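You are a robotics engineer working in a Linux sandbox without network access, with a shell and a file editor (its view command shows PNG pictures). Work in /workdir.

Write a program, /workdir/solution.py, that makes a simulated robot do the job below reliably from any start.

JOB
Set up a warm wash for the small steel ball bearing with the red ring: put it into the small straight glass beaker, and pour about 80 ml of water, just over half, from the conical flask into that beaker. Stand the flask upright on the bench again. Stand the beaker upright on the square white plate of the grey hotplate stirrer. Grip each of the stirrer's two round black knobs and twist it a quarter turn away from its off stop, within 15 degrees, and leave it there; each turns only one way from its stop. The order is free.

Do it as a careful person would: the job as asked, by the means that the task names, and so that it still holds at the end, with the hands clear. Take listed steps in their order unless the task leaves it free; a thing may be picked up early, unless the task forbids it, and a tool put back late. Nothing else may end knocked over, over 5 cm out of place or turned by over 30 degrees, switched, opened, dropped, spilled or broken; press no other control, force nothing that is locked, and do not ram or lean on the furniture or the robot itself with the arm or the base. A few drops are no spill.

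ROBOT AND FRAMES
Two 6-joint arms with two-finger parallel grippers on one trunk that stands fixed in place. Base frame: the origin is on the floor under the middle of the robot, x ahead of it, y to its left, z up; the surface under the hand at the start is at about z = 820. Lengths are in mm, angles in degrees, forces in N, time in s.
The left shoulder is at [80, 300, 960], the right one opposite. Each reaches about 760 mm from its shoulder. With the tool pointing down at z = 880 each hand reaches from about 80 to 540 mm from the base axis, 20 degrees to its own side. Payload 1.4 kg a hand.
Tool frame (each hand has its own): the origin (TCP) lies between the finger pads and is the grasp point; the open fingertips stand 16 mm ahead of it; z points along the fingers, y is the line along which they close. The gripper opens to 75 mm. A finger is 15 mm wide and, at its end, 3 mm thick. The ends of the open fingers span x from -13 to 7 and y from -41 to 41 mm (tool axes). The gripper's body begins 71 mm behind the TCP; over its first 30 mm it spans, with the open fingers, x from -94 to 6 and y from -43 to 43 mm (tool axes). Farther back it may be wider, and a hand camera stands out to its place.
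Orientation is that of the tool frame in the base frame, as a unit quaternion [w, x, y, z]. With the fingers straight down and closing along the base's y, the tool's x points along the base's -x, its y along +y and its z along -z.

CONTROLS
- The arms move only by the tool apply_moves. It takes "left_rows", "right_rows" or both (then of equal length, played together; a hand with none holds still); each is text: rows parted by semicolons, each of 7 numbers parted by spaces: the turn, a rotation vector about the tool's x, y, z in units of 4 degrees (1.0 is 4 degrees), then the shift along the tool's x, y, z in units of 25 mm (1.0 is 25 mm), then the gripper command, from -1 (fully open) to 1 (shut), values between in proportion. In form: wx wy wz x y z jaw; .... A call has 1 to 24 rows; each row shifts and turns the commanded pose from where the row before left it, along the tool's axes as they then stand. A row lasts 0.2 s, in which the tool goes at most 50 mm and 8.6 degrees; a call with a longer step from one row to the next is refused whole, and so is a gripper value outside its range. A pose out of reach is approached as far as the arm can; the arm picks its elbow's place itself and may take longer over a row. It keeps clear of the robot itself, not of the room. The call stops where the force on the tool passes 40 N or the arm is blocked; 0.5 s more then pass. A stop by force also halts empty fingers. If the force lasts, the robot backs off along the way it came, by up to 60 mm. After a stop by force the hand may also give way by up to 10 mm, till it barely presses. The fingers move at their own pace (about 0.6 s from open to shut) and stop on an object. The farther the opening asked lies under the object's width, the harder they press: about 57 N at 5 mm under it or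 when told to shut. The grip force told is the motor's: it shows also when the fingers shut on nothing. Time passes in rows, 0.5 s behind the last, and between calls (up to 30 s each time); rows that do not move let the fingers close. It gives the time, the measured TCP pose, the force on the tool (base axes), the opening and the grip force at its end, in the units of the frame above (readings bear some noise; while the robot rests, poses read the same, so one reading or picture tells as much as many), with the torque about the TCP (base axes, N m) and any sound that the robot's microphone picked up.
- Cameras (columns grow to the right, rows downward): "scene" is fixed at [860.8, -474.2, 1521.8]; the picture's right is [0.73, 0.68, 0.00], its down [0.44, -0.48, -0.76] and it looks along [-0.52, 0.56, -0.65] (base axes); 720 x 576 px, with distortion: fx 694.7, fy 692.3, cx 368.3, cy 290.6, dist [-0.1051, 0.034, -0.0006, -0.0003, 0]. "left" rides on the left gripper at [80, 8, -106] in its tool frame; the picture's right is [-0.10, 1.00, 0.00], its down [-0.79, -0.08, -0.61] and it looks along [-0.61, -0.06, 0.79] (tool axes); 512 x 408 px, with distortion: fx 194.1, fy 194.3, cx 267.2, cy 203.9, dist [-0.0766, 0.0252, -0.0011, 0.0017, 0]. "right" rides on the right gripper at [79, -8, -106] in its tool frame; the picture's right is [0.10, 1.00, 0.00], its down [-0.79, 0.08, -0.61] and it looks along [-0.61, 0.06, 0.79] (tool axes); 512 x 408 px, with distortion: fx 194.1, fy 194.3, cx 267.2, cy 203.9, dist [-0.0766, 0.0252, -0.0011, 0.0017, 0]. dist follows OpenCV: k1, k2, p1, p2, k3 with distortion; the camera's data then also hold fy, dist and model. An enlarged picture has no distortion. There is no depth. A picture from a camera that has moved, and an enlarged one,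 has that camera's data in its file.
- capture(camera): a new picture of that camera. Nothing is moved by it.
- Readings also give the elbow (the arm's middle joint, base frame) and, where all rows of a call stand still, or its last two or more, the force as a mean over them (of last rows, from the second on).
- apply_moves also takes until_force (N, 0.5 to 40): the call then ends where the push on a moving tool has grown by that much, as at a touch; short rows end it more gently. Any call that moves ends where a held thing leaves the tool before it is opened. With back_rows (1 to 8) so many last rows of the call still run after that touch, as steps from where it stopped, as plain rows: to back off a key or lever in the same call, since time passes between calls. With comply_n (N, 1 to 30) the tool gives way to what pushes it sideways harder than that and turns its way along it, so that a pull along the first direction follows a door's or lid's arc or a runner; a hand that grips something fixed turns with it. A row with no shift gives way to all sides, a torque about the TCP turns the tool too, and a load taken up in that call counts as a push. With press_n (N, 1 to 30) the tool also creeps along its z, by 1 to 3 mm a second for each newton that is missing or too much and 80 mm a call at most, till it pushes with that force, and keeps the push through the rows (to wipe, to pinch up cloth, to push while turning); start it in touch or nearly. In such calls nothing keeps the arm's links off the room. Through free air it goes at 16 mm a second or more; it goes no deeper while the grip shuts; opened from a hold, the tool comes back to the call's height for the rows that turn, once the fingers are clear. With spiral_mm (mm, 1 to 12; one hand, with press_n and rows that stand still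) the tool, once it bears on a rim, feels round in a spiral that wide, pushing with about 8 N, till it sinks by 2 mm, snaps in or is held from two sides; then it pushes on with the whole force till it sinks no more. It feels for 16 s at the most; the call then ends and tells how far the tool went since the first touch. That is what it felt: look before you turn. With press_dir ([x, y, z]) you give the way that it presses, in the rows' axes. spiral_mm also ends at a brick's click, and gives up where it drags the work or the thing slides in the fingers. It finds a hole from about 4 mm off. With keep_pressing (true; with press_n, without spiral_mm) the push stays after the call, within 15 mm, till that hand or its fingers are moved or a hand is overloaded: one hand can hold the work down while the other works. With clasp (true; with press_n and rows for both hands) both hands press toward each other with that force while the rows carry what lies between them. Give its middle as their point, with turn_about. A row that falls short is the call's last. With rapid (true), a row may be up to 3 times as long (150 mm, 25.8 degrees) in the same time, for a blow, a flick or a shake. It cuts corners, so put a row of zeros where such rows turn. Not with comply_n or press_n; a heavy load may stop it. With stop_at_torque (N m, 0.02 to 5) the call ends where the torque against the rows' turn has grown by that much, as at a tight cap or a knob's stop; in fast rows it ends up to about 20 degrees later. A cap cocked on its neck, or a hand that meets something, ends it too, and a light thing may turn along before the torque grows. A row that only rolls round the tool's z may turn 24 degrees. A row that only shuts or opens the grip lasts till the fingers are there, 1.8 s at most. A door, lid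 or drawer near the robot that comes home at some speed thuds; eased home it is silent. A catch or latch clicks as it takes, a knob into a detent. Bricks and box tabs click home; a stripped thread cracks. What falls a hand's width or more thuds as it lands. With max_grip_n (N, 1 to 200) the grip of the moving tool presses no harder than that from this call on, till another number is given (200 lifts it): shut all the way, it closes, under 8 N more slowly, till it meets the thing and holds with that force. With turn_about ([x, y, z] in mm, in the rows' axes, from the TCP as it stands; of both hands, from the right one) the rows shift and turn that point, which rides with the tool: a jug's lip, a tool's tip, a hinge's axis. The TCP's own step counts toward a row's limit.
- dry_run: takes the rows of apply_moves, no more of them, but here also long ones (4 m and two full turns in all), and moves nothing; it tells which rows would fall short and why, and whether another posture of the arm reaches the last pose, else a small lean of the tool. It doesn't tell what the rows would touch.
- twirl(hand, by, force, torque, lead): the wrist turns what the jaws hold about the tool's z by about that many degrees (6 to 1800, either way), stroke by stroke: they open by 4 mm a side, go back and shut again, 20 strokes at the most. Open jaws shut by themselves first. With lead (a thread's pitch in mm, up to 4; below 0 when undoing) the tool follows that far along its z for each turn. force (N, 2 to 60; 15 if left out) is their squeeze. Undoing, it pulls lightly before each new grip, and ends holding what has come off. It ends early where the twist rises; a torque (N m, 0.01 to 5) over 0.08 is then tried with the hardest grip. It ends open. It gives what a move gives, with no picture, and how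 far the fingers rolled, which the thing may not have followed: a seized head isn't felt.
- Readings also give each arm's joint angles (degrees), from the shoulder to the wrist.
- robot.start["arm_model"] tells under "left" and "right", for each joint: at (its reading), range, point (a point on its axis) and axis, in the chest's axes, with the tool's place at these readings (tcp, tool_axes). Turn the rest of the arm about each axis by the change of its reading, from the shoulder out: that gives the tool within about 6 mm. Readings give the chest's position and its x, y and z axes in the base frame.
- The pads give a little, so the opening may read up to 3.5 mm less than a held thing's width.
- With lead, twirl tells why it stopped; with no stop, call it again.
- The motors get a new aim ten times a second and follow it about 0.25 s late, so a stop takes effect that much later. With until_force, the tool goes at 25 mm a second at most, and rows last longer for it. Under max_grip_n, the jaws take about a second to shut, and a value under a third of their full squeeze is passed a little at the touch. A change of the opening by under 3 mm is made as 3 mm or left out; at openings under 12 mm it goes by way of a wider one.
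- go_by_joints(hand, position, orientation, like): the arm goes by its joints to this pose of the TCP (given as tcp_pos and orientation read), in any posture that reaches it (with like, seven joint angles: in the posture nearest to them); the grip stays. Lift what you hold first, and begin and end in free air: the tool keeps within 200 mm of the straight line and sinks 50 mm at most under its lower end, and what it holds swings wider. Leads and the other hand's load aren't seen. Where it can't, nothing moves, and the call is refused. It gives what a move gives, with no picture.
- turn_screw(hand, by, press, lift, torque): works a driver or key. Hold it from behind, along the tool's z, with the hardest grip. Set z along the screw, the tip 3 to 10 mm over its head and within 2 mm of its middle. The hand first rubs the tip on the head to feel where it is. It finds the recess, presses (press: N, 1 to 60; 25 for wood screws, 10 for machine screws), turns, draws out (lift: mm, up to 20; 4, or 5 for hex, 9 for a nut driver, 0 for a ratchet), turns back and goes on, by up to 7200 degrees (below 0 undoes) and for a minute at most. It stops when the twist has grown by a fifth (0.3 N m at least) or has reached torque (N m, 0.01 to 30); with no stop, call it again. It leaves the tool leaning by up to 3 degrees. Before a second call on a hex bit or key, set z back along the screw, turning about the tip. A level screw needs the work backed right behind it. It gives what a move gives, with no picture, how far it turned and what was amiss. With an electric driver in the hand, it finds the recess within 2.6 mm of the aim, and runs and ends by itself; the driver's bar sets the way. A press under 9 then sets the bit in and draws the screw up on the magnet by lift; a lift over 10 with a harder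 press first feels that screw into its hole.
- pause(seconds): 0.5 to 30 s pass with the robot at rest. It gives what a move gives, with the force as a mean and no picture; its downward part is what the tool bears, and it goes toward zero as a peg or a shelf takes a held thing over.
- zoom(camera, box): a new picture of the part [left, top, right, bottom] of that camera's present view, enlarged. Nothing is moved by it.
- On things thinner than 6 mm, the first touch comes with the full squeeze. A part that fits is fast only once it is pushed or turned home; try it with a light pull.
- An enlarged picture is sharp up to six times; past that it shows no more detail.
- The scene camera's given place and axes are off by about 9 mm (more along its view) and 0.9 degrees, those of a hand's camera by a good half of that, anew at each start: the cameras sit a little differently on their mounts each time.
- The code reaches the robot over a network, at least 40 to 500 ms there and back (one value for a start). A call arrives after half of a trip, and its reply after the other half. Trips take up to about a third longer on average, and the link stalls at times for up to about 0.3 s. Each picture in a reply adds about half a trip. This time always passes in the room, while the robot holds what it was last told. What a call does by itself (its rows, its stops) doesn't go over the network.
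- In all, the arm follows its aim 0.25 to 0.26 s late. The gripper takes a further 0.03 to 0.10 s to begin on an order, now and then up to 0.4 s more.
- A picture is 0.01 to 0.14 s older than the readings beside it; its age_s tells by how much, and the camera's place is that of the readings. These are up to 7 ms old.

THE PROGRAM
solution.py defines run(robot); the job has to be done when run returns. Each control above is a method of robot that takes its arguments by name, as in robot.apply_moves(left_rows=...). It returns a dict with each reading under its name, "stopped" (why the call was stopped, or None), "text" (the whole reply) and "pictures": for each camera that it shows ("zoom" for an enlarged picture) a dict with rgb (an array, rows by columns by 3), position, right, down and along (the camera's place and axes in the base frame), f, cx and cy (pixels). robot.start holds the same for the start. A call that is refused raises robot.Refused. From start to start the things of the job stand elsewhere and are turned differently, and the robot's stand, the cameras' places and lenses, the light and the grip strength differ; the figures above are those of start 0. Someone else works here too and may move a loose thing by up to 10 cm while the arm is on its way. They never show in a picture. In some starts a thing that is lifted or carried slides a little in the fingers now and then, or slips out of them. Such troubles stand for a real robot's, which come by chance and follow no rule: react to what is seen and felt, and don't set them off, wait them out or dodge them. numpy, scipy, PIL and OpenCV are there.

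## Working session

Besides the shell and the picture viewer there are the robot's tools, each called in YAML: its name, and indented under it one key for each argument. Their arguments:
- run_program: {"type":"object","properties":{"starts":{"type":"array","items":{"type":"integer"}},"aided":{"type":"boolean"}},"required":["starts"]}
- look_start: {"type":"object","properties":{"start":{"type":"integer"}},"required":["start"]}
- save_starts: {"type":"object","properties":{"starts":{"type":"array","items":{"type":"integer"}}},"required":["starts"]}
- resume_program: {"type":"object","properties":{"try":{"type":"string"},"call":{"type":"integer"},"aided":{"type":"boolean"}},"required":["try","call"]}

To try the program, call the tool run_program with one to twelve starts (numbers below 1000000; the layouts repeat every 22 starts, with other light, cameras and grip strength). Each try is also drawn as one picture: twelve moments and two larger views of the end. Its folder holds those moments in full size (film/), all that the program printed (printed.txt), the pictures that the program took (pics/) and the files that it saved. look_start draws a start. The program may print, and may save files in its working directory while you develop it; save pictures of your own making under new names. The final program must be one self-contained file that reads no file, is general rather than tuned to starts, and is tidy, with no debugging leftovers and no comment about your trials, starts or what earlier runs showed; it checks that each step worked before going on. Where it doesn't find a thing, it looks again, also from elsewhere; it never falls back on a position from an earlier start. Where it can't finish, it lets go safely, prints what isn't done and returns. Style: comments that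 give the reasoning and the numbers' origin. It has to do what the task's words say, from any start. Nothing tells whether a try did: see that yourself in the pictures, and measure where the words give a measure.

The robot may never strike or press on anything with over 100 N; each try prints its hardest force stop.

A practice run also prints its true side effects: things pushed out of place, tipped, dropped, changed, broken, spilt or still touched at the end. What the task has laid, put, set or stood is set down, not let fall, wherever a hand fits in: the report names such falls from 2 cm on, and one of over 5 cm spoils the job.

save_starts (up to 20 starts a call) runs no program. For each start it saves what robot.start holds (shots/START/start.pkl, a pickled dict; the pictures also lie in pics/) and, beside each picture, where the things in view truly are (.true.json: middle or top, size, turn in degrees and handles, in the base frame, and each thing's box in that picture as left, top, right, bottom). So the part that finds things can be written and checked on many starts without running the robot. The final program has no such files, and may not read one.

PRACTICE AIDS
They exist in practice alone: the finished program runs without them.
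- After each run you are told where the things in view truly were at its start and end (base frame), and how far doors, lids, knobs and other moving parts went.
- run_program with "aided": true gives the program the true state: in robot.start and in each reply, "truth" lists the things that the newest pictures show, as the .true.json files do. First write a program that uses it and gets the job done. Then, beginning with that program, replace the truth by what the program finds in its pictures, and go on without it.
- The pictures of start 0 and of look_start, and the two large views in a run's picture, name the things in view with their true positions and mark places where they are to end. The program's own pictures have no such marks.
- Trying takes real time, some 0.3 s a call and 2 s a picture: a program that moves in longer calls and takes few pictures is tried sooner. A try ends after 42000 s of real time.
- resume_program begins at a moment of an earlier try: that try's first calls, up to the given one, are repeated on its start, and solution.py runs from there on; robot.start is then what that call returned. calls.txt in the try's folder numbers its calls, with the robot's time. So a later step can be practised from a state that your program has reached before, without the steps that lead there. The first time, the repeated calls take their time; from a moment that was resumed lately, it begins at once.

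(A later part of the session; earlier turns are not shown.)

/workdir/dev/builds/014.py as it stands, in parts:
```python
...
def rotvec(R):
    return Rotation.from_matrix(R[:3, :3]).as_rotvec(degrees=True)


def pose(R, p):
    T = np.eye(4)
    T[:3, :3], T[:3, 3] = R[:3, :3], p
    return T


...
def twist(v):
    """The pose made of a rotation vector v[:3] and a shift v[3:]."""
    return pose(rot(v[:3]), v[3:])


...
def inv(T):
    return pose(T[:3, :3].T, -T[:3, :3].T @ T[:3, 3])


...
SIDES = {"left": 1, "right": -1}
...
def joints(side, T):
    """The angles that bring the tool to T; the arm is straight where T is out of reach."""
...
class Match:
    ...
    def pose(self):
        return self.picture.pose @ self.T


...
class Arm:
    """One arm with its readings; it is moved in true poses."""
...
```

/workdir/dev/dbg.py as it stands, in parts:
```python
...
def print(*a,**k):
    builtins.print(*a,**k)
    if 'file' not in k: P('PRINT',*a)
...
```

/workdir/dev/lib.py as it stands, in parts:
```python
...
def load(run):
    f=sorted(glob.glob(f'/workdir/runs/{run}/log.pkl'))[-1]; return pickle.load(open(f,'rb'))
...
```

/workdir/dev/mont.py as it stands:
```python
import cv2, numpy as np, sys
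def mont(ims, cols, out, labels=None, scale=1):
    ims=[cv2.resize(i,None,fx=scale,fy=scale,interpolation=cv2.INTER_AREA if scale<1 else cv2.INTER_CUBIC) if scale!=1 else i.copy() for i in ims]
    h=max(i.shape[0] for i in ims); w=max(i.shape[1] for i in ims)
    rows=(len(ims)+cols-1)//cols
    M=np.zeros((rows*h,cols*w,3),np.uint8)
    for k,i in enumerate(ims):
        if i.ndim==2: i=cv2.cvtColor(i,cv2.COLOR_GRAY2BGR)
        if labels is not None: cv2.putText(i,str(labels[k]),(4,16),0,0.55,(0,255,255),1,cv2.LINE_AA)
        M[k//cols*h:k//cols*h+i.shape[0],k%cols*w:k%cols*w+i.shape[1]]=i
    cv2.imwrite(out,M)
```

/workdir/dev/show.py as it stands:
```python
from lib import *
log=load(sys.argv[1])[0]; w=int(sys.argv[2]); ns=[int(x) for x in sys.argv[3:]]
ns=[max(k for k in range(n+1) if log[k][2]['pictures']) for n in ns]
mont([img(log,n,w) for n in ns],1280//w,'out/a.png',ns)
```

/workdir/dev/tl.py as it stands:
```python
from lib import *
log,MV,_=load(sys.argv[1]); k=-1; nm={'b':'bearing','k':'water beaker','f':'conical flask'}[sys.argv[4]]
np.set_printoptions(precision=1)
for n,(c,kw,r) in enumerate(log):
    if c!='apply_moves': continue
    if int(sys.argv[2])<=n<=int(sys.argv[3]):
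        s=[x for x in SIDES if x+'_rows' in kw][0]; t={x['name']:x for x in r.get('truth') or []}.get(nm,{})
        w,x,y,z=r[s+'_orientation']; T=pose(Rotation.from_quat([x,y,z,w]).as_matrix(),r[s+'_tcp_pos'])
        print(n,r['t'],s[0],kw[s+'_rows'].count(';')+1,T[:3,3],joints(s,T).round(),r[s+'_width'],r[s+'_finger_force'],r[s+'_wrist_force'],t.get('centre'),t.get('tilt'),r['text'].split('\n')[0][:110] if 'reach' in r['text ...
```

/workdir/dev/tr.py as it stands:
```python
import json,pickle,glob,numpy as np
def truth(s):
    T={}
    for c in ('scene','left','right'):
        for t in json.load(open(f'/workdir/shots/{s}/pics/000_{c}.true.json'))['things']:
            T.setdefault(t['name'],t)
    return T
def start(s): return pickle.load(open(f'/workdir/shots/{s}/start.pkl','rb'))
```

```bash
cd /workdir/dev && python3 tl.py 014_start5 100 135 f; python3 tl.py 014_start5 195 262 k; sed -n '/^\[234/,/^\[248/p' ../runs/014_start5/dbg.txt | cut -c1-200; python3 show.py 014_start5 420 241 242 248
```

```text
105 132.3 r 6 [ 379.5 -266.3  892.7] [  6. 106. -49. -22.  -1.  -0.] 74.9 0.2 [-0.3, -0.8, 2.3] [458.0, -262.0, 892.0] 0 
107 135.8 r 10 [ 434.5 -262.7  889.1] [  6.  90. -52. -23.  -0.  -0.] 74.9 0.1 [-6.2, 0.5, -0.6] [458.0, -262.0, 892.0] 0 
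108 137.1 r 3 [ 443.2 -261.7  908.7] [  6.  92. -49. -20.  -0.  -0.] 74.9 0.0 [-1.1, 0.5, -3.1] [458.0, -262.0, 892.0] 0 
109 137.9 r 1 [ 447.1 -261.   918.4] [  6.  93. -47. -19.  -0.  -0.] 74.9 0.0 [0.1, 0.0, -1.0] [458.0, -262.0, 892.0] 0 
110 139.4 r 1 [ 447.1 -261.   918.4] [  6.  93. -47. -19.  -0.  -0.] 47.9 55.0 [0.5, -0.3, -0.2] [458.0, -261.0, 893.0] 0 
111 141.2 r 6 [ 441.1 -260.9  931.1] [  6.  98. -41. -20.  -1.  -0.] 47.9 55.2 [2.1, 0.8, -5.5] [451.0, -261.0, 905.0] 1 
113 146.0 r 15 [322.5 -87.8 922.3] [ 48. 107. -40. -22. -20.   8.] 47.5 55.1 [-0.4, -3.4, -2.1] [334.0, -91.0, 896.0] 1 
114 149.4 r 14 [299.2  93.8 938.3] [ 64.  82. -39. -21. -15.   6.] 47.5 55.4 [-1.7, -3.5, -2.4] [309.0, 92.0, 910.0] 0 
118 155.1 r 18 [318.4  93.8 924.5] [ 46.  70. -23. -47.  23.  29.] 47.5 55.0 [-4.5, -3.9, -2.2] [314.0, 92.0, 903.0] 49 
122 160.5 r 19 [334.4  93.6 936.5] [ 38.  53. -15. -66.  47.  35.] 47.5 54.7 [-5.7, -2.2, -2.1] [325.0, 94.0, 925.0] 81 
123 161.7 r 3 [334.9  92.9 936.6] [ 38.  52. -15. -67.  48.  35.] 47.5 54.6 [-7.3, -2.7, -1.4] [325.0, 94.0, 926.0] 82 
124 162.8 r 2 [337.4  92.5 936. ] [ 38.  51. -14. -68.  48.  34.] 47.5 54.5 [-6.8, -2.8, -1.9] [328.0, 93.0, 925.0] 82 
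125 168.2 r 24 [333.8  94.4 936.1] [ 39.  53. -15. -65.  47.  35.] 47.5 54.1 [6.5, 2.6, 0.4] [326.0, 93.0, 924.0] 80 
126 171.4 r 13 [313.   94.7 926. ] [ 50.  75. -25. -41.  14.  26.] 47.5 53.9 [5.4, 4.2, -1.9] [313.0, 91.0, 901.0] 36 
127 174.5 r 12 [301.6  93.7 941.1] [ 63.  82. -38. -20. -14.   6.] 47.5 53.1 [3.0, 3.9, -2.6] [313.0, 92.0, 912.0] 3 
128 178.2 r 15 [ 329.4 -104.5  924.2] [ 44. 109. -39. -21. -18.   7.] 47.5 53.6 [2.6, 1.9, -5.1] [340.0, -106.0, 897.0] 3 
129 181.6 r 14 [ 437.5 -261.4  924.7] [  6.  97. -43. -20.  -0.  -0.] 47.5 53.4 [-3.6, 0.2, -1.4] [448.0, -260.0, 898.0] 3 
131 183.7 r 5 [ 450.2 -260.9  924.8] [  6.  93. -47. -17.  -0.  -1.] 44.6 53.4 [-3.4, 0.1, -0.2] [460.0, -260.0, 894.0] 2 
132 184.7 r 2 [ 447.7 -261.3  925. ] [  6.  94. -46. -18.  -1.  -1.] 44.6 54.0 [1.4, 0.9, -4.0] [457.0, -261.0, 893.0] 1 
133 186.3 r 5 [ 453.4 -260.4  923.5] [  6.  92. -49. -16.  -0.  -0.] 44.6 53.6 [-3.2, 1.1, 3.2] [463.0, -259.0, 893.0] 0 
134 188.2 r 6 [ 453.5 -259.5  923.4] [  6.  92. -49. -16.  -1.  -0.] 44.6 52.8 [1.6, -1.0, -2.3] [463.0, -260.0, 893.0] 0 
135 189.2 r 1 [ 453.5 -260.1  923.5] [  6.  92. -49. -16.  -0.  -0.] 74.5 0.1 [0.5, 0.3, 0.1] [463.0, -260.0, 892.0] 0 
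196 252.6 r 2 [379.9  60.7 916.8] [ 49.  69. -57.  -9.  -2.  -1.] 74.5 0.1 [0.9, 0.5, -5.3] [414.0, 85.0, 867.0] 0 
197 253.4 r 1 [380.4  61.9 924.2] [ 49.  71. -55.  -8.  -2.  -0.] 74.5 0.1 [1.4, 0.1, -5.3] [414.0, 85.0, 867.0] 0 
198 254.2 r 1 [380.6  62.6 924.2] [ 49.  70. -55.  -8.  -2.  -0.] 74.5 0.1 [0.5, -0.6, -3.2] [414.0, 85.0, 867.0] 0 
199 256.3 r 7 [401.9  83.9 903.9] [ 49.  63. -55. -10.  -1.  -0.] 74.5 0.0 [-2.6, -3.6, 1.9] [414.0, 85.0, 867.0] 0 
200 257.5 r 3 [402.   87.8 913.3] [ 49.  64. -53.  -9.  -1.  -0.] 74.5 0.0 [0.8, 0.0, -2.8] [414.0, 85.0, 867.0] 0 
201 258.5 r 2 [404.8  89.7 924.7] [ 49.  65. -51.  -8.  -1.  -0.] 74.5 0.1 [0.0, -1.1, -3.1] [414.0, 85.0, 867.0] 0 
202 260.1 r 1 [405.1  89.4 924.6] [ 49.  65. -52.  -8.  -1.  -0.] 68.0 55.1 [-0.3, -0.1, 0.7] [414.0, 85.0, 868.0] 0 
203 261.9 r 6 [403.6  86.8 943.4] [ 49.  69. -47.  -9.  -2.  -0.] 68.0 55.4 [0.3, 0.2, -6.8] [412.0, 81.0, 885.0] 1 
204 266.4 r 18 [ 491.2   53.4 1065.3] [ 39.  76. -16.  -9.   1.  -1.] 68.0 55.1 [-7.4, -6.7, -4.6] [497.0, 51.0, 1008.0] 1 
205 270.7 r 18 [ 729.4  -22.6 1034.9] [23. 33.  2. -8. -0. -1.] 68.0 55.1 [-9.8, -4.1, -4.5] [735.0, -23.0, 975.0] 1 
207 272.8 r 5 [ 732.   -21.6 1025.5] [23. 33. -1. -7. -1. -1.] 68.0 55.2 [-18.0, -7.0, -3.2] [738.0, -22.0, 968.0] 0 
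208 273.8 r 2 [ 733.5  -21.6 1025.7] [23. 33. -1. -6. -1. -0.] 68.0 55.3 [-11.3, -3.6, -3.0] [740.0, -22.0, 968.0] 0 
209 274.9 r 2 [ 734.   -21.7 1025.6] [23. 32. -1. -6. -1. -0.] 68.0 54.9 [-11.5, -5.0, -3.2] [741.0, -22.0, 968.0] 1 
210 276.5 r 5 [ 735.4  -22.  1026.2] [22. 32. -2. -5. -0. -0.] 68.0 54.8 [-13.7, -5.8, -2.7] [743.0, -22.0, 968.0] 1 
211 277.7 r 3 [ 736.9  -21.2 1023.6] [22. 32. -3. -5. -0. -1.] 68.0 54.9 [-10.0, -4.3, -0.5] [743.0, -22.0, 968.0] 1 
212 280.0 r 1 [ 736.5  -19.5 1025.5] [23. 32. -3. -4. -0. -1.] 74.9 0.0 [0.4, 0.3, -0.2] [743.0, -22.0, 967.0] 0 t: 280.0
213 282.5 r 9 [677.  -46.8 975.5] [ 22.  46. -25.  -5.  -0.  -1.] 74.9 0.1 [6.5, 2.9, 0.2] [743.0, -22.0, 967.0] 0 
214 286.7 r 18 [ 296.  -306.  1011.5] [-10. 131.  11. -44.  18. -19.] 74.9 0.1 [0.4, 1.7, -3.6] [743.0, -22.0, 967.0] 0 
217 289.9 r 5 [ 297.9 -301.4 1006.1] [ -9. 129.  10. -46.  17. -18.] 74.9 0.1 [-1.7, -1.3, -2.3] [743.0, -22.0, 967.0] 0 
221 293.5 r 6 [ 299.3 -301.4 1000.7] [ -8. 128.   8. -47.  16. -18.] 74.9 0.1 [0.6, 0.0, -2.7] [743.0, -22.0, 967.0] 0 
227 301.0 l 16 [544.3  33.7 869.4] [-27.  54. -52. -21.   6. -66.] 49.7 0.1 [-2.7, 2.0, 2.4] [743.0, -22.0, 967.0] 0 
229 303.8 l 9 [600.2  31.2 863.7] [-24.  45. -46. -20.   4. -66.] 49.7 0.1 [-6.3, 1.3, 0.8] [743.0, -22.0, 967.0] 0 
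230 305.2 l 1 [600.2  32.4 861.4] [-24.  45. -46. -21.   4. -65.] 32.4 55.1 [-2.3, 0.6, 2.2] [743.0, -22.0, 967.0] 0 
231 309.4 l 18 [599.1  31.1 864.8] [-37.  37. -23. -38.  40.   7.] 32.0 54.6 [-6.5, 6.2, 0.5] [743.0, -22.0, 967.0] 0 
232 310.4 l 1 [599.2  31.4 865. ] [-37.  37. -23. -38.  40.   7.] 50.0 0.1 [-3.5, 2.8, 1.4] [743.0, -22.0, 967.0] 0 
233 312.8 l 9 [544.2  32.1 871.8] [-41.  46. -29. -41.  43.   5.] 50.0 0.1 [4.4, -4.3, -1.5] [743.0, -22.0, 967.0] 0 
235 317.0 l 16 [ 297.8  296.1 1034.2] [  8. 125.  15. -49. -16.  16.] 50.0 0.1 [-0.1, -1.0, -2.8] [743.0, -22.0, 967.0] 0 
236 318.8 r 6 [ 296.4 -299.9 1009.8] [ -8. 131.  11. -45.  16. -18.] 74.9 0.0 [0.4, -0.2, -2.8] [743.0, -22.0, 967.0] 0 
242 326.1 r 16 [533.8 -56.  859.8] [ 44.  40. -41. -32. -58. -34.] 50.0 0.0 [-3.1, -3.8, 2.2] [743.0, -22.0, 967.0] 0 
243 330.0 r 16 [ 297.8 -305.7 1009.8] [-10. 131.  10. -44.  18. -19.] 50.0 0.0 [0.9, 1.3, -2.2] [743.0, -22.0, 967.0] 0 
248 337.0 r 16 [535.3 -55.5 859.8] [ 44.  40. -41. -32. -58. -34.] 50.0 0.2 [-3.9, -3.2, 3.2] [743.0, -22.0, 967.0] 0 
249 340.9 r 16 [ 296.7 -304.2 1013.1] [ -9. 131.  11. -44.  17. -18.] 50.0 0.1 [0.8, 1.0, -2.5] [743.0, -22.0, 967.0] 0 
254 348.1 r 16 [534.6 -57.2 859.6] [ 44.  40. -41. -32. -58. -35.] 50.0 0.0 [-7.2, -6.1, 4.8] [743.0, -22.0, 967.0] 0 
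255 351.9 r 16 [ 296.4 -306.1 1009.6] [-11. 131.  11. -44.  18. -19.] 50.0 0.0 [1.0, 2.2, -1.9] [743.0, -22.0, 967.0] 0 
260 359.2 r 16 [533.3 -58.1 859.7] [ 44.  41. -41. -33. -58. -34.] 50.0 0.0 [-4.3, -4.0, 3.7] [743.0, -22.0, 967.0] 0 
261 363.1 r 16 [ 297.6 -306.5 1011.9] [-10. 131.  11. -44.  17. -19.] 50.0 0.0 [0.3, 1.4, -3.0] [743.0, -22.0, 967.0] 0 
262 364.7 r 5 [ 299.4 -303.8 1005.7] [-10. 129.   9. -46.  17. -18.] 50.0 0.1 [-0.9, -1.9, -2.3] [743.0, -22.0, 967.0] 0 
[234 313s 25.3m] pointer 89.7 ('l', 0.91) [ 0.3 -2.3 -2.1] [180.4, 0.0]
[238 319s 25.6m]  sight beaker [743.4 -22.1 920.4] [('s', 0.83, 1.0, [1.8, 1.8, 4.7]), ('r', 0.68, 0.64, [-8.9, -3.2, -1.5])]
[238 319s 25.6m]  look beaker [743.1 -21.6 920.5] err [0.1 0.4 0.5]
[241 319s 25.7m]  sight flask [ 453.1 -266.5  820.6] [('s', 0.63, 1.0, [-0.5, 2.1, 2.2]), ('l', 0.72, 1.0, [-3.5, 8.0, 1.8]), ('r', 0.72, 1.0, [-2.4, -0.8, 2.0])]
[241 319s 25.7m]  look flask [ 452.9 -266.3  820.6] err [-1.1 -0.3  0.6]
[242 326s 25.8m] PRINT Trouble: the knob's pointer is not to be seen.
[244 330s 25.9m]  sight beaker [743.  -21.6 920.5] [('s', 0.83, 1.0, [2.1, 1.5, 4.6])]
[244 330s 26.0m]  look beaker [746.  -23.4 920.5] err [ 3.  -1.4  0.5]
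[247 330s 26.0m]  sight flask [ 452.9 -266.3  820.6] [('s', 0.64, 1.0, [-0.2, 1.9, 2.1]), ('l', 0.71, 1.0, [-3.2, 7.8, 1.8]), ('r', 0.71, 1.0, [-1.4, -2.7, 1.9])]
[247 330s 26.1m]  look flask [ 453.5 -268.   820.6] err [-0.5 -2.   0.6]
[248 337s 26.2m] PRINT Trouble: the knob's pointer is not to be seen.
```

View /workdir/dev/out/a.png

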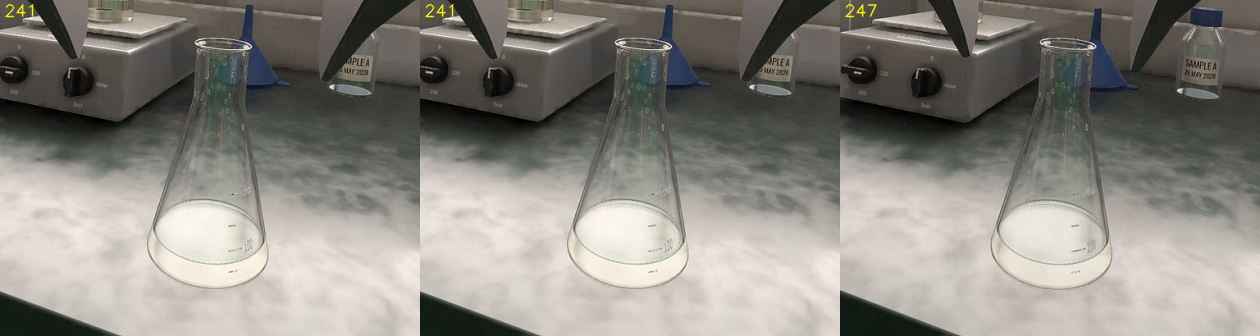

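```bash
cd /workdir/dev && cat > t20.py <<'E'
from lib import *
log,MV,_=load(sys.argv[1]); side=sys.argv[2]
np.set_printoptions(precision=1)
r=log[0][2]; w,x,y,z=r[side+'_orientation']; aim=pose(Rotation.from_quat([x,y,z,w]).as_matrix(),r[side+'_tcp_pos'])
for n,(c,kw,r) in enumerate(log):
    if c!='apply_moves' or side+'_rows' not in kw: continue
    for row in kw[side+'_rows'].split(';'):
        v=np.array(row.split(),float); aim=aim@twist(v[:6]*[4,4,4,25,25,25])
    w,x,y,z=r[side+'_orientation']; T=pose(Rotation.from_quat([x,y,z,w]).as_matrix(),r[side+'_tcp_pos'])
    extra=[l for l in r['text'].split('\n') if not l.startswith(('left_','right_','t:','chest','truth'))]
    if int(sys.argv[3])<=n<=int(sys.argv[4]): print(n,kw[side+'_rows'].count(';')+1,T[:3,3],(aim-T)[:3,3],Arm.MOTORS@(joints(side,aim)-joints(side,T)),r[side+'_width'],r['stopped'],' | '.join(extra)[:300])
    if r['stopped'] or 'out of reach' in r['text']: aim=T
E
python3 t20.py 014_start5 right 0 262
```

```text
4 12 [ 298.5 -299.6 1041.5] [ 0.7 -0.6 -0.7] [-0.4  0.7 -0.9  1.   0.5 -0.3] 74.9 None right joints allow a turn about the tool's z of: [150.0, -110.0]
14 15 [ 580.   -31.6 1071.4] [-0.6  2.1 -1.8] [ 0.3 -0.1 -0.1  0.1 -0.5  0.2] 74.9 None right joints allow a turn about the tool's z of: [40.0, 0.0]
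16 21 [ 585.3  -74.  1076.9] [-0.7 -2.3  5.3] [-0.2  0.4  0.5 -0.5  0.3 -0.3] 74.9 None right joints allow a turn about the tool's z of: [20.0, -50.0]
18 15 [ 298.7 -300.2 1049.2] [-2.2  0.4 -2.3] [-0.2 -0.  -0.1 -0.6  0.3  0.2] 74.9 None right joints allow a turn about the tool's z of: [150.0, -110.0]
45 10 [ 388.1 -144.8  980.5] [-1.7 -0.3 -3.4] [ 0.1 -0.  -0.5  0.1 -0.2  0.2] 74.9 None right joints allow a turn about the tool's z of: [120.0, -120.0]
55 6 [ 387.  -144.7  910.3] [-2.  -0.5 -2.6] [ 0.1 -0.1 -0.5  0.3 -0.1  0.3] 74.9 None right joints allow a turn about the tool's z of: [120.0, -120.0]
57 9 [ 443.4 -119.9  911.3] [ 0.7  0.4 -0.6] [-0.1 -0.2  0.3 -0.3  0.1  0.3] 74.9 None right joints allow a turn about the tool's z of: [120.0, -120.0]
58 1 [ 443.5 -119.6  911. ] [ 0.6  0.1 -0.3] [-0.1 -0.1  0.3 -0.4  0.2  0.2] 51.1 None right joints allow a turn about the tool's z of: [120.0, -120.0]
59 7 [ 442.1 -121.5  935.6] [10.3  6.  29.9] [0.  1.5 1.3 2.7 0.3 0. ] 51.1 None right joints allow a turn about the tool's z of: [120.0, -120.0]
61 22 [301.3  93.4 946.6] [ 6.8 10.3 21.5] [-0.1  0.2  1.6  2.4 -0.2 -0.1] 51.1 None right joints allow a turn about the tool's z of: [110.0, -120.0]
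65 17 [318.1  94.4 937. ] [ 2.7  7.5 13. ] [-0.3  0.   1.4  0.7  1.9  1.1] 51.1 None right joints allow a turn about the tool's z of: [90.0, -150.0]
69 15 [332.3  93.9 944.5] [-2.2  3.  13.3] [-0.2  0.4  0.7 -0.2  2.9  1.4] 51.1 None right joints allow a turn about the tool's z of: [80.0, -150.0]
70 1 [331.8  93.9 946.7] [-4.1  1.9 18.1] [-0.2  1.3  0.2 -0.1  3.1  0.9] 51.1 None right joints allow a turn about the tool's z of: [80.0, -150.0]
71 24 [330.3  94.8 946.6] [-2.5  2.6 15.8] [0.1 1.5 0.1 0.3 1.6 0.5] 48.6 None right joints allow a turn about the tool's z of: [80.0, -150.0]
72 23 [303.5  92.6 946.2] [ 3.7  6.9 23. ] [ 0.1  1.3  0.3  3.  -0.3 -0.3] 48.6 None right joints allow a turn about the tool's z of: [110.0, -120.0]
73 15 [ 334.9 -104.   937.9] [ 5.2  2.6 14.1] [-0.2  0.9  0.3  2.  -0.2 -0.1] 48.6 None right joints allow a turn about the tool's z of: [110.0, -130.0]
74 14 [ 440.1 -260.7  930.3] [11.9 -0.2 19.5] [-0.3  0.2  1.2  2.6  0.3 -0.3] 48.6 None right joints allow a turn about the tool's z of: [120.0, -120.0]
76 5 [ 441.2 -261.9  916.4] [ 7.9 -0.  11.8] [-0.2 -0.2  0.1  3.3  0.2 -0.5] 48.6 None right joints allow a turn about the tool's z of: [120.0, -120.0]
77 1 [ 442.4 -262.   917.5] [ 8.   1.5 13.2] [ 0.2 -0.   0.2  3.3 -0.2  0.1] 48.6 None right joints allow a turn about the tool's z of: [120.0, -120.0]
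78 5 [ 446.2 -260.1  917.6] [3.7 0.4 4.5] [ 0.1 -0.4 -0.1  2.  -0.3  0.3] 48.6 None right joints allow a turn about the tool's z of: [120.0, -120.0]
79 5 [ 446.5 -261.1  916.5] [ -6.9  -0.9 -16. ] [ 0.  -1.2 -0.6 -1.1 -0.2  0.2] 48.6 None right joints allow a turn about the tool's z of: [120.0, -120.0]
80 1 [ 446.7 -260.8  917.4] [ -7.1  -1.2 -16.9] [-0.  -1.3 -0.5 -1.5 -0.2  0.3] 74.9 None right hand out of reach, approached as far as the arm can: row 1 (row 1: the arm can't take that pose from this posture; short by 0.0 mm and 3.0 degrees) | right joints allow a turn about the tool's z of: [120.0, -120.0]
81 9 [ 379.2 -267.9  899.1] [ 4.4  1.1 16. ] [ 0.1  4.5  3.4 -8.3 -0.  -0. ] 74.9 None right joints allow a turn about the tool's z of: [80.0, -80.0]
82 10 [ 292.8 -301.4 1027.8] [ 7.   0.6 19.7] [ 0.4 -3.   5.6 -2.7 -0.   0.2] 74.9 None right joints allow a turn about the tool's z of: [150.0, -100.0]
96 7 [ 382.3 -269.1  962.8] [ 5.1  2.6 15. ] [ 0.6 -0.1  3.8 -3.9 -0.5  0.2] 74.9 None right joints allow a turn about the tool's z of: [120.0, -120.0]
105 6 [ 379.5 -266.3  892.7] [ 5.6  1.6 15.6] [ 0.4  3.4  3.2 -6.6 -0.4  0.2] 74.9 None right joints allow a turn about the tool's z of: [100.0, -100.0]
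107 10 [ 434.5 -262.7  889.1] [ 8.4  1.1 16.7] [ 0.   2.5  3.6 -6.3  0.   0.2] 74.9 None right joints allow a turn about the tool's z of: [120.0, -120.0]
108 3 [ 443.2 -261.7  908.7] [ 8.8  1.9 21.4] [ 0.1  2.8  3.6 -5.7 -0.   0.1] 74.9 None right joints allow a turn about the tool's z of: [120.0, -120.0]
109 1 [ 447.1 -261.   918.4] [ 8.4  2.  20.6] [ 0.2  2.4  3.5 -5.1 -0.   0. ] 74.9 None right joints allow a turn about the tool's z of: [120.0, -120.0]
110 1 [ 447.1 -261.   918.4] [ 8.4  2.  20.6] [ 0.2  2.4  3.4 -4.9 -0.1  0. ] 47.9 None right joints allow a turn about the tool's z of: [120.0, -120.0]
111 6 [ 441.1 -260.9  931.1] [16.8  2.3 40.2] [ 0.1  2.6  5.1 -3.6  0.  -0. ] 47.9 None right joints allow a turn about the tool's z of: [120.0, -120.0]
113 15 [322.5 -87.8 922.3] [13.5  7.5 34. ] [-1.2  2.5  4.3 -2.9  0.9 -0.2] 47.5 None right joints allow a turn about the tool's z of: [110.0, -130.0]
114 14 [299.2  93.8 938.3] [10.8  9.5 33.6] [-1.   1.8  3.9 -2.3  1.2 -0.7] 47.5 None right joints allow a turn about the tool's z of: [110.0, -120.0]
118 18 [318.4  93.8 924.5] [ 9.7  8.  27.3] [-0.8 -0.   5.2 -3.5  2.1  0.4] 47.5 None right joints allow a turn about the tool's z of: [90.0, -150.0]
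122 19 [334.4  93.6 936.5] [ 5.5  2.5 23.5] [-0.6 -1.1  6.2 -5.8  2.4 -0.1] 47.5 None right joints allow a turn about the tool's z of: [80.0, -160.0]
123 3 [334.9  92.9 936.6] [ 7.   1.9 21.1] [-0.7 -1.3  6.2 -5.8  1.8 -0.4] 47.5 None right joints allow a turn about the tool's z of: [80.0, -160.0]
124 2 [337.4  92.5 936. ] [ 6.6  1.3 18.1] [-0.6 -1.   5.5 -5.2  1.   0.2] 47.5 None right joints allow a turn about the tool's z of: [80.0, -160.0]
125 24 [333.8  94.4 936.1] [ 2.9  2.9 28.5] [-0.2  0.8  4.6 -4.4  1.2 -0.4] 47.5 None right joints allow a turn about the tool's z of: [80.0, -160.0]
126 13 [313.   94.7 926. ] [ 7.1  7.6 33. ] [-0.3  1.8  3.6 -2.3  0.7 -0.3] 47.5 None right joints allow a turn about the tool's z of: [90.0, -150.0]
127 12 [301.6  93.7 941.1] [ 7.8  7.  35.8] [-0.6  2.7  2.9 -1.7  0.4 -0.6] 47.5 None right joints allow a turn about the tool's z of: [110.0, -120.0]
128 15 [ 329.4 -104.5  924.2] [11.1  3.2 28.7] [-1.3  2.8  3.6 -3.5  0.9 -0.4] 47.5 None right joints allow a turn about the tool's z of: [110.0, -130.0]
129 14 [ 437.5 -261.4  924.7] [17.6  0.7 32.9] [-0.1  1.6  4.6 -2.6 -0.  -0.1] 47.5 None right joints allow a turn about the tool's z of: [120.0, -120.0]
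131 5 [ 450.2 -260.9  924.8] [13.3  0.5 27.3] [-0.1  2.1  3.8 -3.4 -0.1 -0. ] 44.6 None right joints allow a turn about the tool's z of: [120.0, -120.0]
132 2 [ 447.7 -261.3  925. ] [13.7  1.4 34.5] [-0.   3.   3.9 -3.4  0.1  0. ] 44.6 None right joints allow a turn about the tool's z of: [120.0, -120.0]
133 5 [ 453.4 -260.4  923.5] [ 7.5  1.1 14. ] [ 0.1  1.8  3.4 -5.6 -0.1 -0. ] 44.6 None right joints allow a turn about the tool's z of: [120.0, -120.0]
134 6 [ 453.5 -259.5  923.4] [ 3.6  0.1 12.4] [-0.   2.7  2.9 -6.7 -0.  -0.2] 44.6 None right joints allow a turn about the tool's z of: [120.0, -120.0]
135 1 [ 453.5 -260.1  923.5] [ 3.6  0.7 12.3] [ 0.1  2.7  3.  -6.9 -0.1 -0.2] 74.5 None right joints allow a turn about the tool's z of: [120.0, -120.0]
136 9 [ 384.  -266.5  898.5] [ 6.2  0.6 18.1] [ 0.1  5.   2.9 -7.3 -0.2 -0.1] 74.5 None right joints allow a turn about the tool's z of: [80.0, -80.0]
137 10 [ 293.  -301.  1029.9] [ 7.   0.7 17.6] [ 0.5 -2.8  5.  -2.3 -0.1  0.1] 74.5 None right joints allow a turn about the tool's z of: [150.0, -100.0]
187 15 [356.8  41.8 972.8] [ 7.2  4.3 16.2] [-0.8  0.8  3.1 -3.3  1.4 -0.4] 74.5 None right joints allow a turn about the tool's z of: [110.0, -110.0]
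192 6 [358.1  43.7 903.1] [ 7.8 -0.2 12.1] [-1.2  2.4  1.8 -4.4  1.4 -0.6] 74.5 None right joints allow a turn about the tool's z of: [120.0, -110.0]
194 6 [377.5  58.2 913.1] [ 8.2  1.4 12.9] [-0.9  2.2  2.5 -5.2  0.9 -0.3] 74.5 None right joints allow a turn about the tool's z of: [120.0, -110.0]
196 2 [379.9  60.7 916.8] [ 7.3  3.2 25.1] [-0.5  3.6  2.5 -5.1  0.2  0.2] 74.5 None right joints allow a turn about the tool's z of: [110.0, -110.0]
197 1 [380.4  61.9 924.2] [ 7.   3.1 23.9] [-0.6  3.3  2.5 -5.   0.8  0. ] 74.5 None right joints allow a turn about the tool's z of: [110.0, -110.0]
198 1 [380.6  62.6 924.2] [ 7.   2.7 24.1] [-0.7  3.4  2.4 -4.9  1.  -0. ] 74.5 None right joints allow a turn about the tool's z of: [110.0, -110.0]
199 7 [401.9  83.9 903.9] [ 5.7  2.4 13.1] [-0.6  2.1  2.3 -5.   1.1 -0.1] 74.5 None right joints allow a turn about the tool's z of: [110.0, -110.0]
200 3 [402.   87.8 913.3] [ 7.6  4.3 27.8] [-0.7  3.2  2.7 -4.7  1.1 -0.1] 74.5 None right joints allow a turn about the tool's z of: [110.0, -110.0]
201 2 [404.8  89.7 924.7] [ 7.3  3.2 25.3] [-0.7  2.9  2.6 -4.5  1.  -0. ] 74.5 None right joints allow a turn about the tool's z of: [110.0, -110.0]
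202 1 [405.1  89.4 924.6] [ 7.   3.5 25.4] [-0.6  2.9  2.6 -4.6  0.8 -0.1] 68.0 None right joints allow a turn about the tool's z of: [110.0, -110.0]
203 6 [403.6  86.8 943.4] [11.7  8.9 55. ] [-0.6  3.4  3.8 -0.8  0.7  0. ] 68.0 None right joints allow a turn about the tool's z of: [110.0, -110.0]
204 18 [ 491.2   53.4 1065.3] [13.2  4.6 52.6] [-0.7  0.1  6.4 -0.4  0.8 -0. ] 68.0 None right joints allow a turn about the tool's z of: [110.0, -110.0]
205 18 [ 729.4  -22.6 1034.9] [11.8  1.  48.1] [-0.3 -4.7 15.2 -5.3 -0.1  0.4] 68.0 None right joints allow a turn about the tool's z of: [110.0, -110.0]
207 5 [ 732.   -21.6 1025.5] [11.  -0.6 28.7] [-0.4 -3.9 12.1 -6.   0.   0.4] 68.0 None right joints allow a turn about the tool's z of: [110.0, -110.0]
208 2 [ 733.5  -21.6 1025.7] [10.5 -1.3 24.5] [-0.5 -4.  11.9 -6.7  0.3  0.4] 68.0 None right joints allow a turn about the tool's z of: [110.0, -110.0]
209 2 [ 734.   -21.7 1025.6] [10.5 -1.6 24.6] [-0.5 -3.8 11.3 -6.   0.4  0.2] 68.0 None right joints allow a turn about the tool's z of: [110.0, -110.0]
210 5 [ 735.4  -22.  1026.2] [ 9.5 -1.6 19.9] [-0.4 -3.6 10.9 -6.9  0.2  0.1] 68.0 None right joints allow a turn about the tool's z of: [110.0, -110.0]
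211 3 [ 736.9  -21.2 1023.6] [  4.6  -1.8 -18.1] [-0.2 -4.4  8.9 -9.7 -0.3  0.2] 68.0 None right joints allow a turn about the tool's z of: [110.0, -110.0]
212 1 [ 736.5  -19.5 1025.5] [  5.   -3.5 -20. ] [-0.4 -4.4  8.7 -9.7 -0.2  0.2] 74.9 None right hand out of reach, approached as far as the arm can: row 1 (row 1: the arm can't take that pose from this posture; short by 0.0 mm and 5.0 degrees) | right joints allow a turn about the tool's z of: [110.0, -110.0]
213 9 [677.  -46.8 975.5] [ 1.2  3.4 48.7] [ 0.3  3.5  4.4 -6.6 -0.2  0.1] 74.9 None right joints allow a turn about the tool's z of: [110.0, -110.0]
214 18 [ 296.  -306.  1011.5] [ 1.8  5.8 40.7] [ 2.2 -2.2  9.9 -6.8 -1.4  1.5] 74.9 None right joints allow a turn about the tool's z of: [150.0, -100.0]
217 5 [ 297.9 -301.4 1006.1] [ 1.5  5.1 37.4] [ 2.1 -2.2  9.4 -6.9 -1.6  1.7] 74.9 None right joints allow a turn about the tool's z of: [150.0, -100.0]
221 6 [ 299.3 -301.4 1000.7] [ 0.5  6.  41.2] [ 2.3 -1.6  9.9 -7.5 -1.7  1.8] 74.9 None right joints allow a turn about the tool's z of: [150.0, -100.0]
236 6 [ 296.4 -299.9 1009.8] [ 0.4  5.5 40.6] [ 2.3 -1.9  9.9 -7.1 -1.8  1.7] 74.9 None right joints allow a turn about the tool's z of: [150.0, -110.0]
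242 16 [533.8 -56.  859.8] [ 3.2  7.8 29.5] [ 0.3  3.   2.9 -6.1  0.2  0.3] 50.0 None right joints allow a turn about the tool's z of: [150.0, -80.0]
243 16 [ 297.8 -305.7 1009.8] [ 0.3  5.5 42.8] [ 2.1 -2.2 10.5 -7.7 -1.5  1.2] 50.0 None right joints allow a turn about the tool's z of: [150.0, -100.0]
248 16 [535.3 -55.5 859.8] [ 1.7  7.3 29.4] [ 0.4  3.2  2.4 -5.9  0.2  0.2] 50.0 None right joints allow a turn about the tool's z of: [150.0, -80.0]
249 16 [ 296.7 -304.2 1013.1] [ 1.4  3.9 39.5] [ 1.3 -2.2  9.7 -6.8 -0.7  0.8] 50.0 None right joints allow a turn about the tool's z of: [150.0, -100.0]
254 16 [534.6 -57.2 859.6] [ 2.3  9.  29.6] [ 0.5  3.   3.1 -6.9  0.1  0.7] 50.0 None right joints allow a turn about the tool's z of: [150.0, -80.0]
255 16 [ 296.4 -306.1 1009.6] [ 1.7  5.7 43.1] [ 2.4 -2.5 10.7 -7.5 -1.7  1.6] 50.0 None right joints allow a turn about the tool's z of: [150.0, -100.0]
260 16 [533.3 -58.1 859.7] [ 3.6  9.9 29.5] [ 0.5  2.8  3.1 -5.8  0.3  0. ] 50.0 None right joints allow a turn about the tool's z of: [150.0, -80.0]
261 16 [ 297.6 -306.5 1011.9] [ 0.5  6.  40.9] [ 1.9 -2.1 10.  -7.3 -1.   1.4] 50.0 None right joints allow a turn about the tool's z of: [150.0, -100.0]
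262 5 [ 299.4 -303.8 1005.7] [ 0.4  7.5 38.6] [ 2.8 -2.1  9.8 -7.4 -2.   1.9] 50.0 None right joints allow a turn about the tool's z of: [150.0, -100.0]
```

```bash
cd /workdir/dev; cat > t21.py <<'E'
from lib import *
np.set_printoptions(precision=1)
def rp(r,side):
    w,x,y,z=r[side+'_orientation']; return pose(Rotation.from_quat([x,y,z,w]).as_matrix(),r[side+'_tcp_pos'])
for d in sorted(glob.glob('/workdir/runs/'+sys.argv[1])):
  log=pickle.load(open(d+'/log.pkl','rb'))[0]; print(d[-12:])
  for side in SIDES:
    aim=rp(log[0][2],side); last=-1; show=0; jaw=-1
    for n,(c,kw,r) in enumerate(log):
        if c!='apply_moves' or side+'_rows' not in kw: continue
        j0=jaw
        for row in kw[side+'_rows'].split(';'):
            v=np.array(row.split(),float); aim=aim@twist(v[:6]*[4,4,4,25,25,25]); jaw=v[6]
        T=rp(r,side); odd=r['stopped'] or 'out of reach' in r['text']
        if (j0>0.9 and jaw<0.9) or odd: show=3; print('\n ',side[0],n,'ODD' if odd else '',r['stopped'] or '',end=' ')
        if show: print((aim-T)[:3,3].round(),rotvec(inv(T)@aim),end=' | '); show-=1
        if odd: aim=T
  print()
E
python3 t21.py '014_*'
```

```text
s/014_start0

  l 120   [ 2. -0. 10.] [ 0.  -1.7  0.1] | [ 1.  1. -4.] [-0.2  0.4  0. ] | [-0. -1. -1.] [ 0.5  0.4 -0.1] | 
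  l 176   [-0.  1. -6.] [-0.8  0.2  0.4] | [-0. -1.  8.] [-0.1 -0.5 -1. ] | [0. 1. 3.] [0.2 0.1 0.3] | 
  r 78   [-3.  2. -6.] [-0.3  1.3 -0.1] | [-3.  1. -1.] [-0.1  0.2 -0. ] | [0. 1. 2.] [-0.2 -0.1 -0.2] | 
  r 156   [-0. -1.  8.] [-0.1 -0.9 -0. ] | [-1. -1.  9.] [-0.  -0.8  0. ] | [0. 2. 1.] [ 0.  -0.5 -0.4] | 
  r 193   [-2.  1. -2.] [-0.1  0.   0.4] | [-1.  2.  5.] [-0.3 -0.7  0.6] | [0. 2. 4.] [-0.  -0.3 -0.5] | 
s/014_start1

  l 119   [ 1. -0. -3.] [-0.1  0.   0.1] | [ 0. -0.  5.] [-0.  -0.5  0.1] | [-2.  1. -2.] [ 0.2  0.3 -0.4] | 
  l 175   [ 1. -4. -2.] [-0.1 -0.3 -0.2] | [-2.  1.  6.] [-0.3 -0.5 -0.5] | [-2. -1.  4.] [ 0.3 -0.3 -0.1] | 
  r 78   [-0. -0. -4.] [-0.   0.2  0.1] | [-0. -0.  1.] [ 0.1 -0.5  0. ] | [ 0. -1.  2.] [-0.1  0.  -0.3] | 
  r 155   [ 2. -1. -8.] [-0.3  0.7  0.1] | [ 1. -0.  8.] [ 0.  -1.3 -0.1] | [0. 1. 2.] [ 0.  -0.2 -0.4] | 
  r 191   [-1.  1. -5.] [-0.3  0.5 -0.1] | [1. 1. 4.] [-0.4 -0.8  0.3] | [ 2. -0.  2.] [ 0.2 -0.5 -0.3] | 
/014_start14

  l 178   [ 1. -1.  8.] [ 0.  -1.  -0.3] | [ 0.  0. -3.] [-0.   0.4 -0.3] | [-3. -2. -2.] [0.4 0.4 0.2] | 
  l 258   [-4. -3. -5.] [-0.1  0.5  0.6] | [-6. -5.  5.] [ 0.2 -0.5 -0.8] | [-1. -0.  2.] [0.6 0.2 0.6] | 
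  r 81   [-2.  0. -4.] [ 0.1  0.8 -0.1] | [-3. -1.  1.] [ 0.1 -0.1  0. ] | [-1.  0.  5.] [-0.4 -0.2 -0.6] | 
  r 135   [-2.  0. -4.] [0.1 0.3 0.1] | [-3. -0.  2.] [0.  0.3 0. ] | [-2.  2.  5.] [-0.3 -0.5 -0.6] | 
  r 205 ODD stopped in row 7 (right hand): the held thing left the tool; the commanded pose is now the measured one [ 1.  1. 13.] [-0.2 -1.6  0. ] | 
  r 206   [ 0.  0. -0.] [-0.  -0.1 -0. ] | [-0. -1.  7.] [ 0.  -1.1 -0.1] | [1. 0. 2.] [-0.3 -0.1 -0.4] | 
  r 238   [ 1. -1.  3.] [-0.1 -0.9 -0.1] | [-1. -1. 10.] [-0.1 -0.9 -0.1] | [ 1. -2.  1.] [ 0.  -0.  -0.3] | 
  r 273   [-2.  1. -3.] [-0.2  0.5  0.2] | [0. 1. 5.] [ 0.  -0.7  0.2] | [1. 0. 4.] [ 0.1 -0.2 -0.3] | 
/014_start16

  l 77   [-2.  2. -3.] [ 0.1  1.2 -0.4] | [2. 0. 9.] [-0.1 -1.2  0.5] | [1. 1. 3.] [0.1 0.  0.1] | 
  l 170   [ 2. -0. -0.] [ 0.3 -0.2 -0. ] | [ 1. -1.  8.] [ 0.3 -0.9  0. ] | [-2. -1. -2.] [0.4 0.3 0.1] | 
  l 228   [ 1. -1. -4.] [-0.1  0.1  0.6] | [-1. -0.  7.] [-0.3 -0.4 -0.2] | [-0.  0.  5.] [ 0.1 -0.4  0.1] | 
  r 127   [-2. -1. -3.] [0.4 0.2 0. ] | [-2. -1.  1.] [ 0.2 -0.3  0.3] | [-0.  1.  4.] [-0.1 -0.   0.1] | 
  r 208   [-1. -1. -8.] [ 0.3  1.3 -0.2] | [-1. -1. 10.] [ 0.4 -1.2 -0. ] | [-0.  1.  5.] [-0.  -0.1  0. ] | 
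  r 243   [-1.  2. -5.] [-0.1  0.3  0.4] | [-1.  1.  6.] [-0.3 -0.7  0.4] | [-2. -0.  2.] [-0.1 -0.1 -0.1] | 
/014_start17

  l 76   [  1.   3. -16.] [-0.   1.3 -0.2] | [3. 0. 8.] [-0.2 -1.  -0. ] | [ 1. -0.  3.] [ 0.  -0.   0.1] | 
  l 119   [ 3.  1. -1.] [-0.  -0.1 -0.2] | [3. 1. 5.] [ 0.  -0.3 -0.2] | [-1. -1. -2.] [ 0.4  0.5 -0.2] | 
  l 171   [ 1. -1. -5.] [-0.1  0.5  0.9] | [ 1. -1.  7.] [-0.3 -0.9 -0.9] | [1. 0. 3.] [-0.  -0.   0.2] | 
  r 153   [  0.   0. -11.] [-0.2  1.3  0.3] | [-1.  1.  9.] [-0.3 -1.3 -0. ] | [0. 0. 3.] [ 0.1 -0.4 -0.2] | 
  r 185   [-1. -2.  4.] [-0.1  0.1  0.1] | [1. 1. 6.] [-0.3 -0.6  0.7] | [ 1. -1.  3.] [-0.1  0.2  0.1] | 
s/014_start3

  l 59 ODD stopped in row 8 (left hand): the held thing left the tool; the commanded pose is now the measured one [ 90. 208.  -1.] [-26.    0.4  -5.8] | [-0. -3. -2.] [0.7 0.  0.4] | [ 2. -3. 23.] [ 0.1 -2.6  0.1] | 
  l 67   [ -2.   4. -15.] [0.1 2.2 0.7] | [ 1. -1.  7.] [ 0.1 -1.2  0.4] | [2. 0. 1.] [0.2 0.  0.3] | 
  l 111   [  0.   3. -16.] [-0.2  1.2  0.5] | [ 0. -1.  9.] [-0.2 -1.3  0.2] | [ 2. -1.  2.] [0.3 0.  0.3] | 
  l 159   [  2.   1. -14.] [ 0.1  0.6 -0. ] | [0. 0. 9.] [ 0.3 -1.  -0. ] | [ 1. -0.  2.] [0.4 0.1 0.4] | 
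  l 204   [ 6. -2. 13.] [ 0.5 -2.6 -0.2] | [ 1. -1. -3.] [0.2 0.4 0.2] | [-0.  1. -2.] [0.6 0.6 0.4] | 
  l 243   [ -0.  -2. -10.] [0.6 1.3 0.4] | [ 1. -1. 11.] [ 0.5 -1.3  0.3] | [2. 1. 1.] [ 0.3 -0.4  0.5] | 
  l 259   [ 2. -3. -4.] [-0.2 -0.2  0. ] | [ 0. -0.  6.] [-0.2 -0.5 -0.2] | [2. 1. 4.] [ 0.7 -0.4  0.4] | 
  l 272   [ 2. -5. -4.] [ 0.5 -0.7 -0.9] | [-0. -0.  8.] [ 0.1 -0.5 -0.2] | [2. 1. 3.] [ 0.7 -0.3  0.4] | 
s/014_start5

  l 174   [ 1. -1. -3.] [-0.2  0.1 -0.2] | [ 1. -2.  7.] [-0.3 -1.  -0.1] | [-2. -0. -3.] [0.3 0.4 0.2] | 
  l 232   [ 1. -2. -2.] [-0.2 -0.   0.6] | [-0. -1.  6.] [-0.3 -0.7 -1. ] | [-0. -0.  5.] [ 0.4 -0.2  0.5] | 
  r 80 ODD  [ -7.  -1. -17.] [0.2 3.3 0.3] | [ 4.  1. 16.] [-0.1  0.4 -0.1] | [ 7.  1. 20.] [-0.3  0.  -0. ] | 
  r 135   [ 4.  1. 12.] [ 0.   1.2 -0.2] | [ 6.  1. 18.] [ 0.1 -0.6 -0.1] | [ 7.  1. 18.] [-0.3  0.  -0.2] | 
  r 212 ODD  [  5.  -4. -20.] [0.5 5.4 0.2] | [ 1.  3. 49.] [-0.1 -1.3  0.1] | [ 2.  6. 41.] [-0.  -0.5 -0.2] | 
s/014_start7

  l 119   [ 0. -1. -3.] [ 0.2  0.1 -0. ] | [-0. -2.  7.] [ 0.2 -0.7  0.1] | [-2.  1. -0.] [ 0.3  0.4 -0.1] | 
  l 171   [-0. -1. -5.] [0.2 0.1 0.5] | [-3. -1.  8.] [-0.7 -0.6 -0.5] | [-2.  1.  4.] [ 0.3 -0.3  0.3] | 
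  r 78   [-3. -0. -6.] [-0.1  1.3 -0.2] | [-1. -1.  1.] [-0.1 -0.1 -0.1] | [1. 1. 2.] [-0.3 -0.1 -0.3] | 
  r 151   [ -1.   2. -13.] [-0.1  1.4 -0.2] | [-0.  3. 10.] [ 0.1 -1.  -0.3] | [-1. -1.  5.] [-0.2 -0.5 -0.3] | 
  r 187   [-1. -1. -6.] [ 0.3  0.4 -0.2] | [-0.  1.  4.] [-0.3 -0.9  0.2] | [-2. -0.  2.] [-0.2 -0.4 -0.4] | 
```

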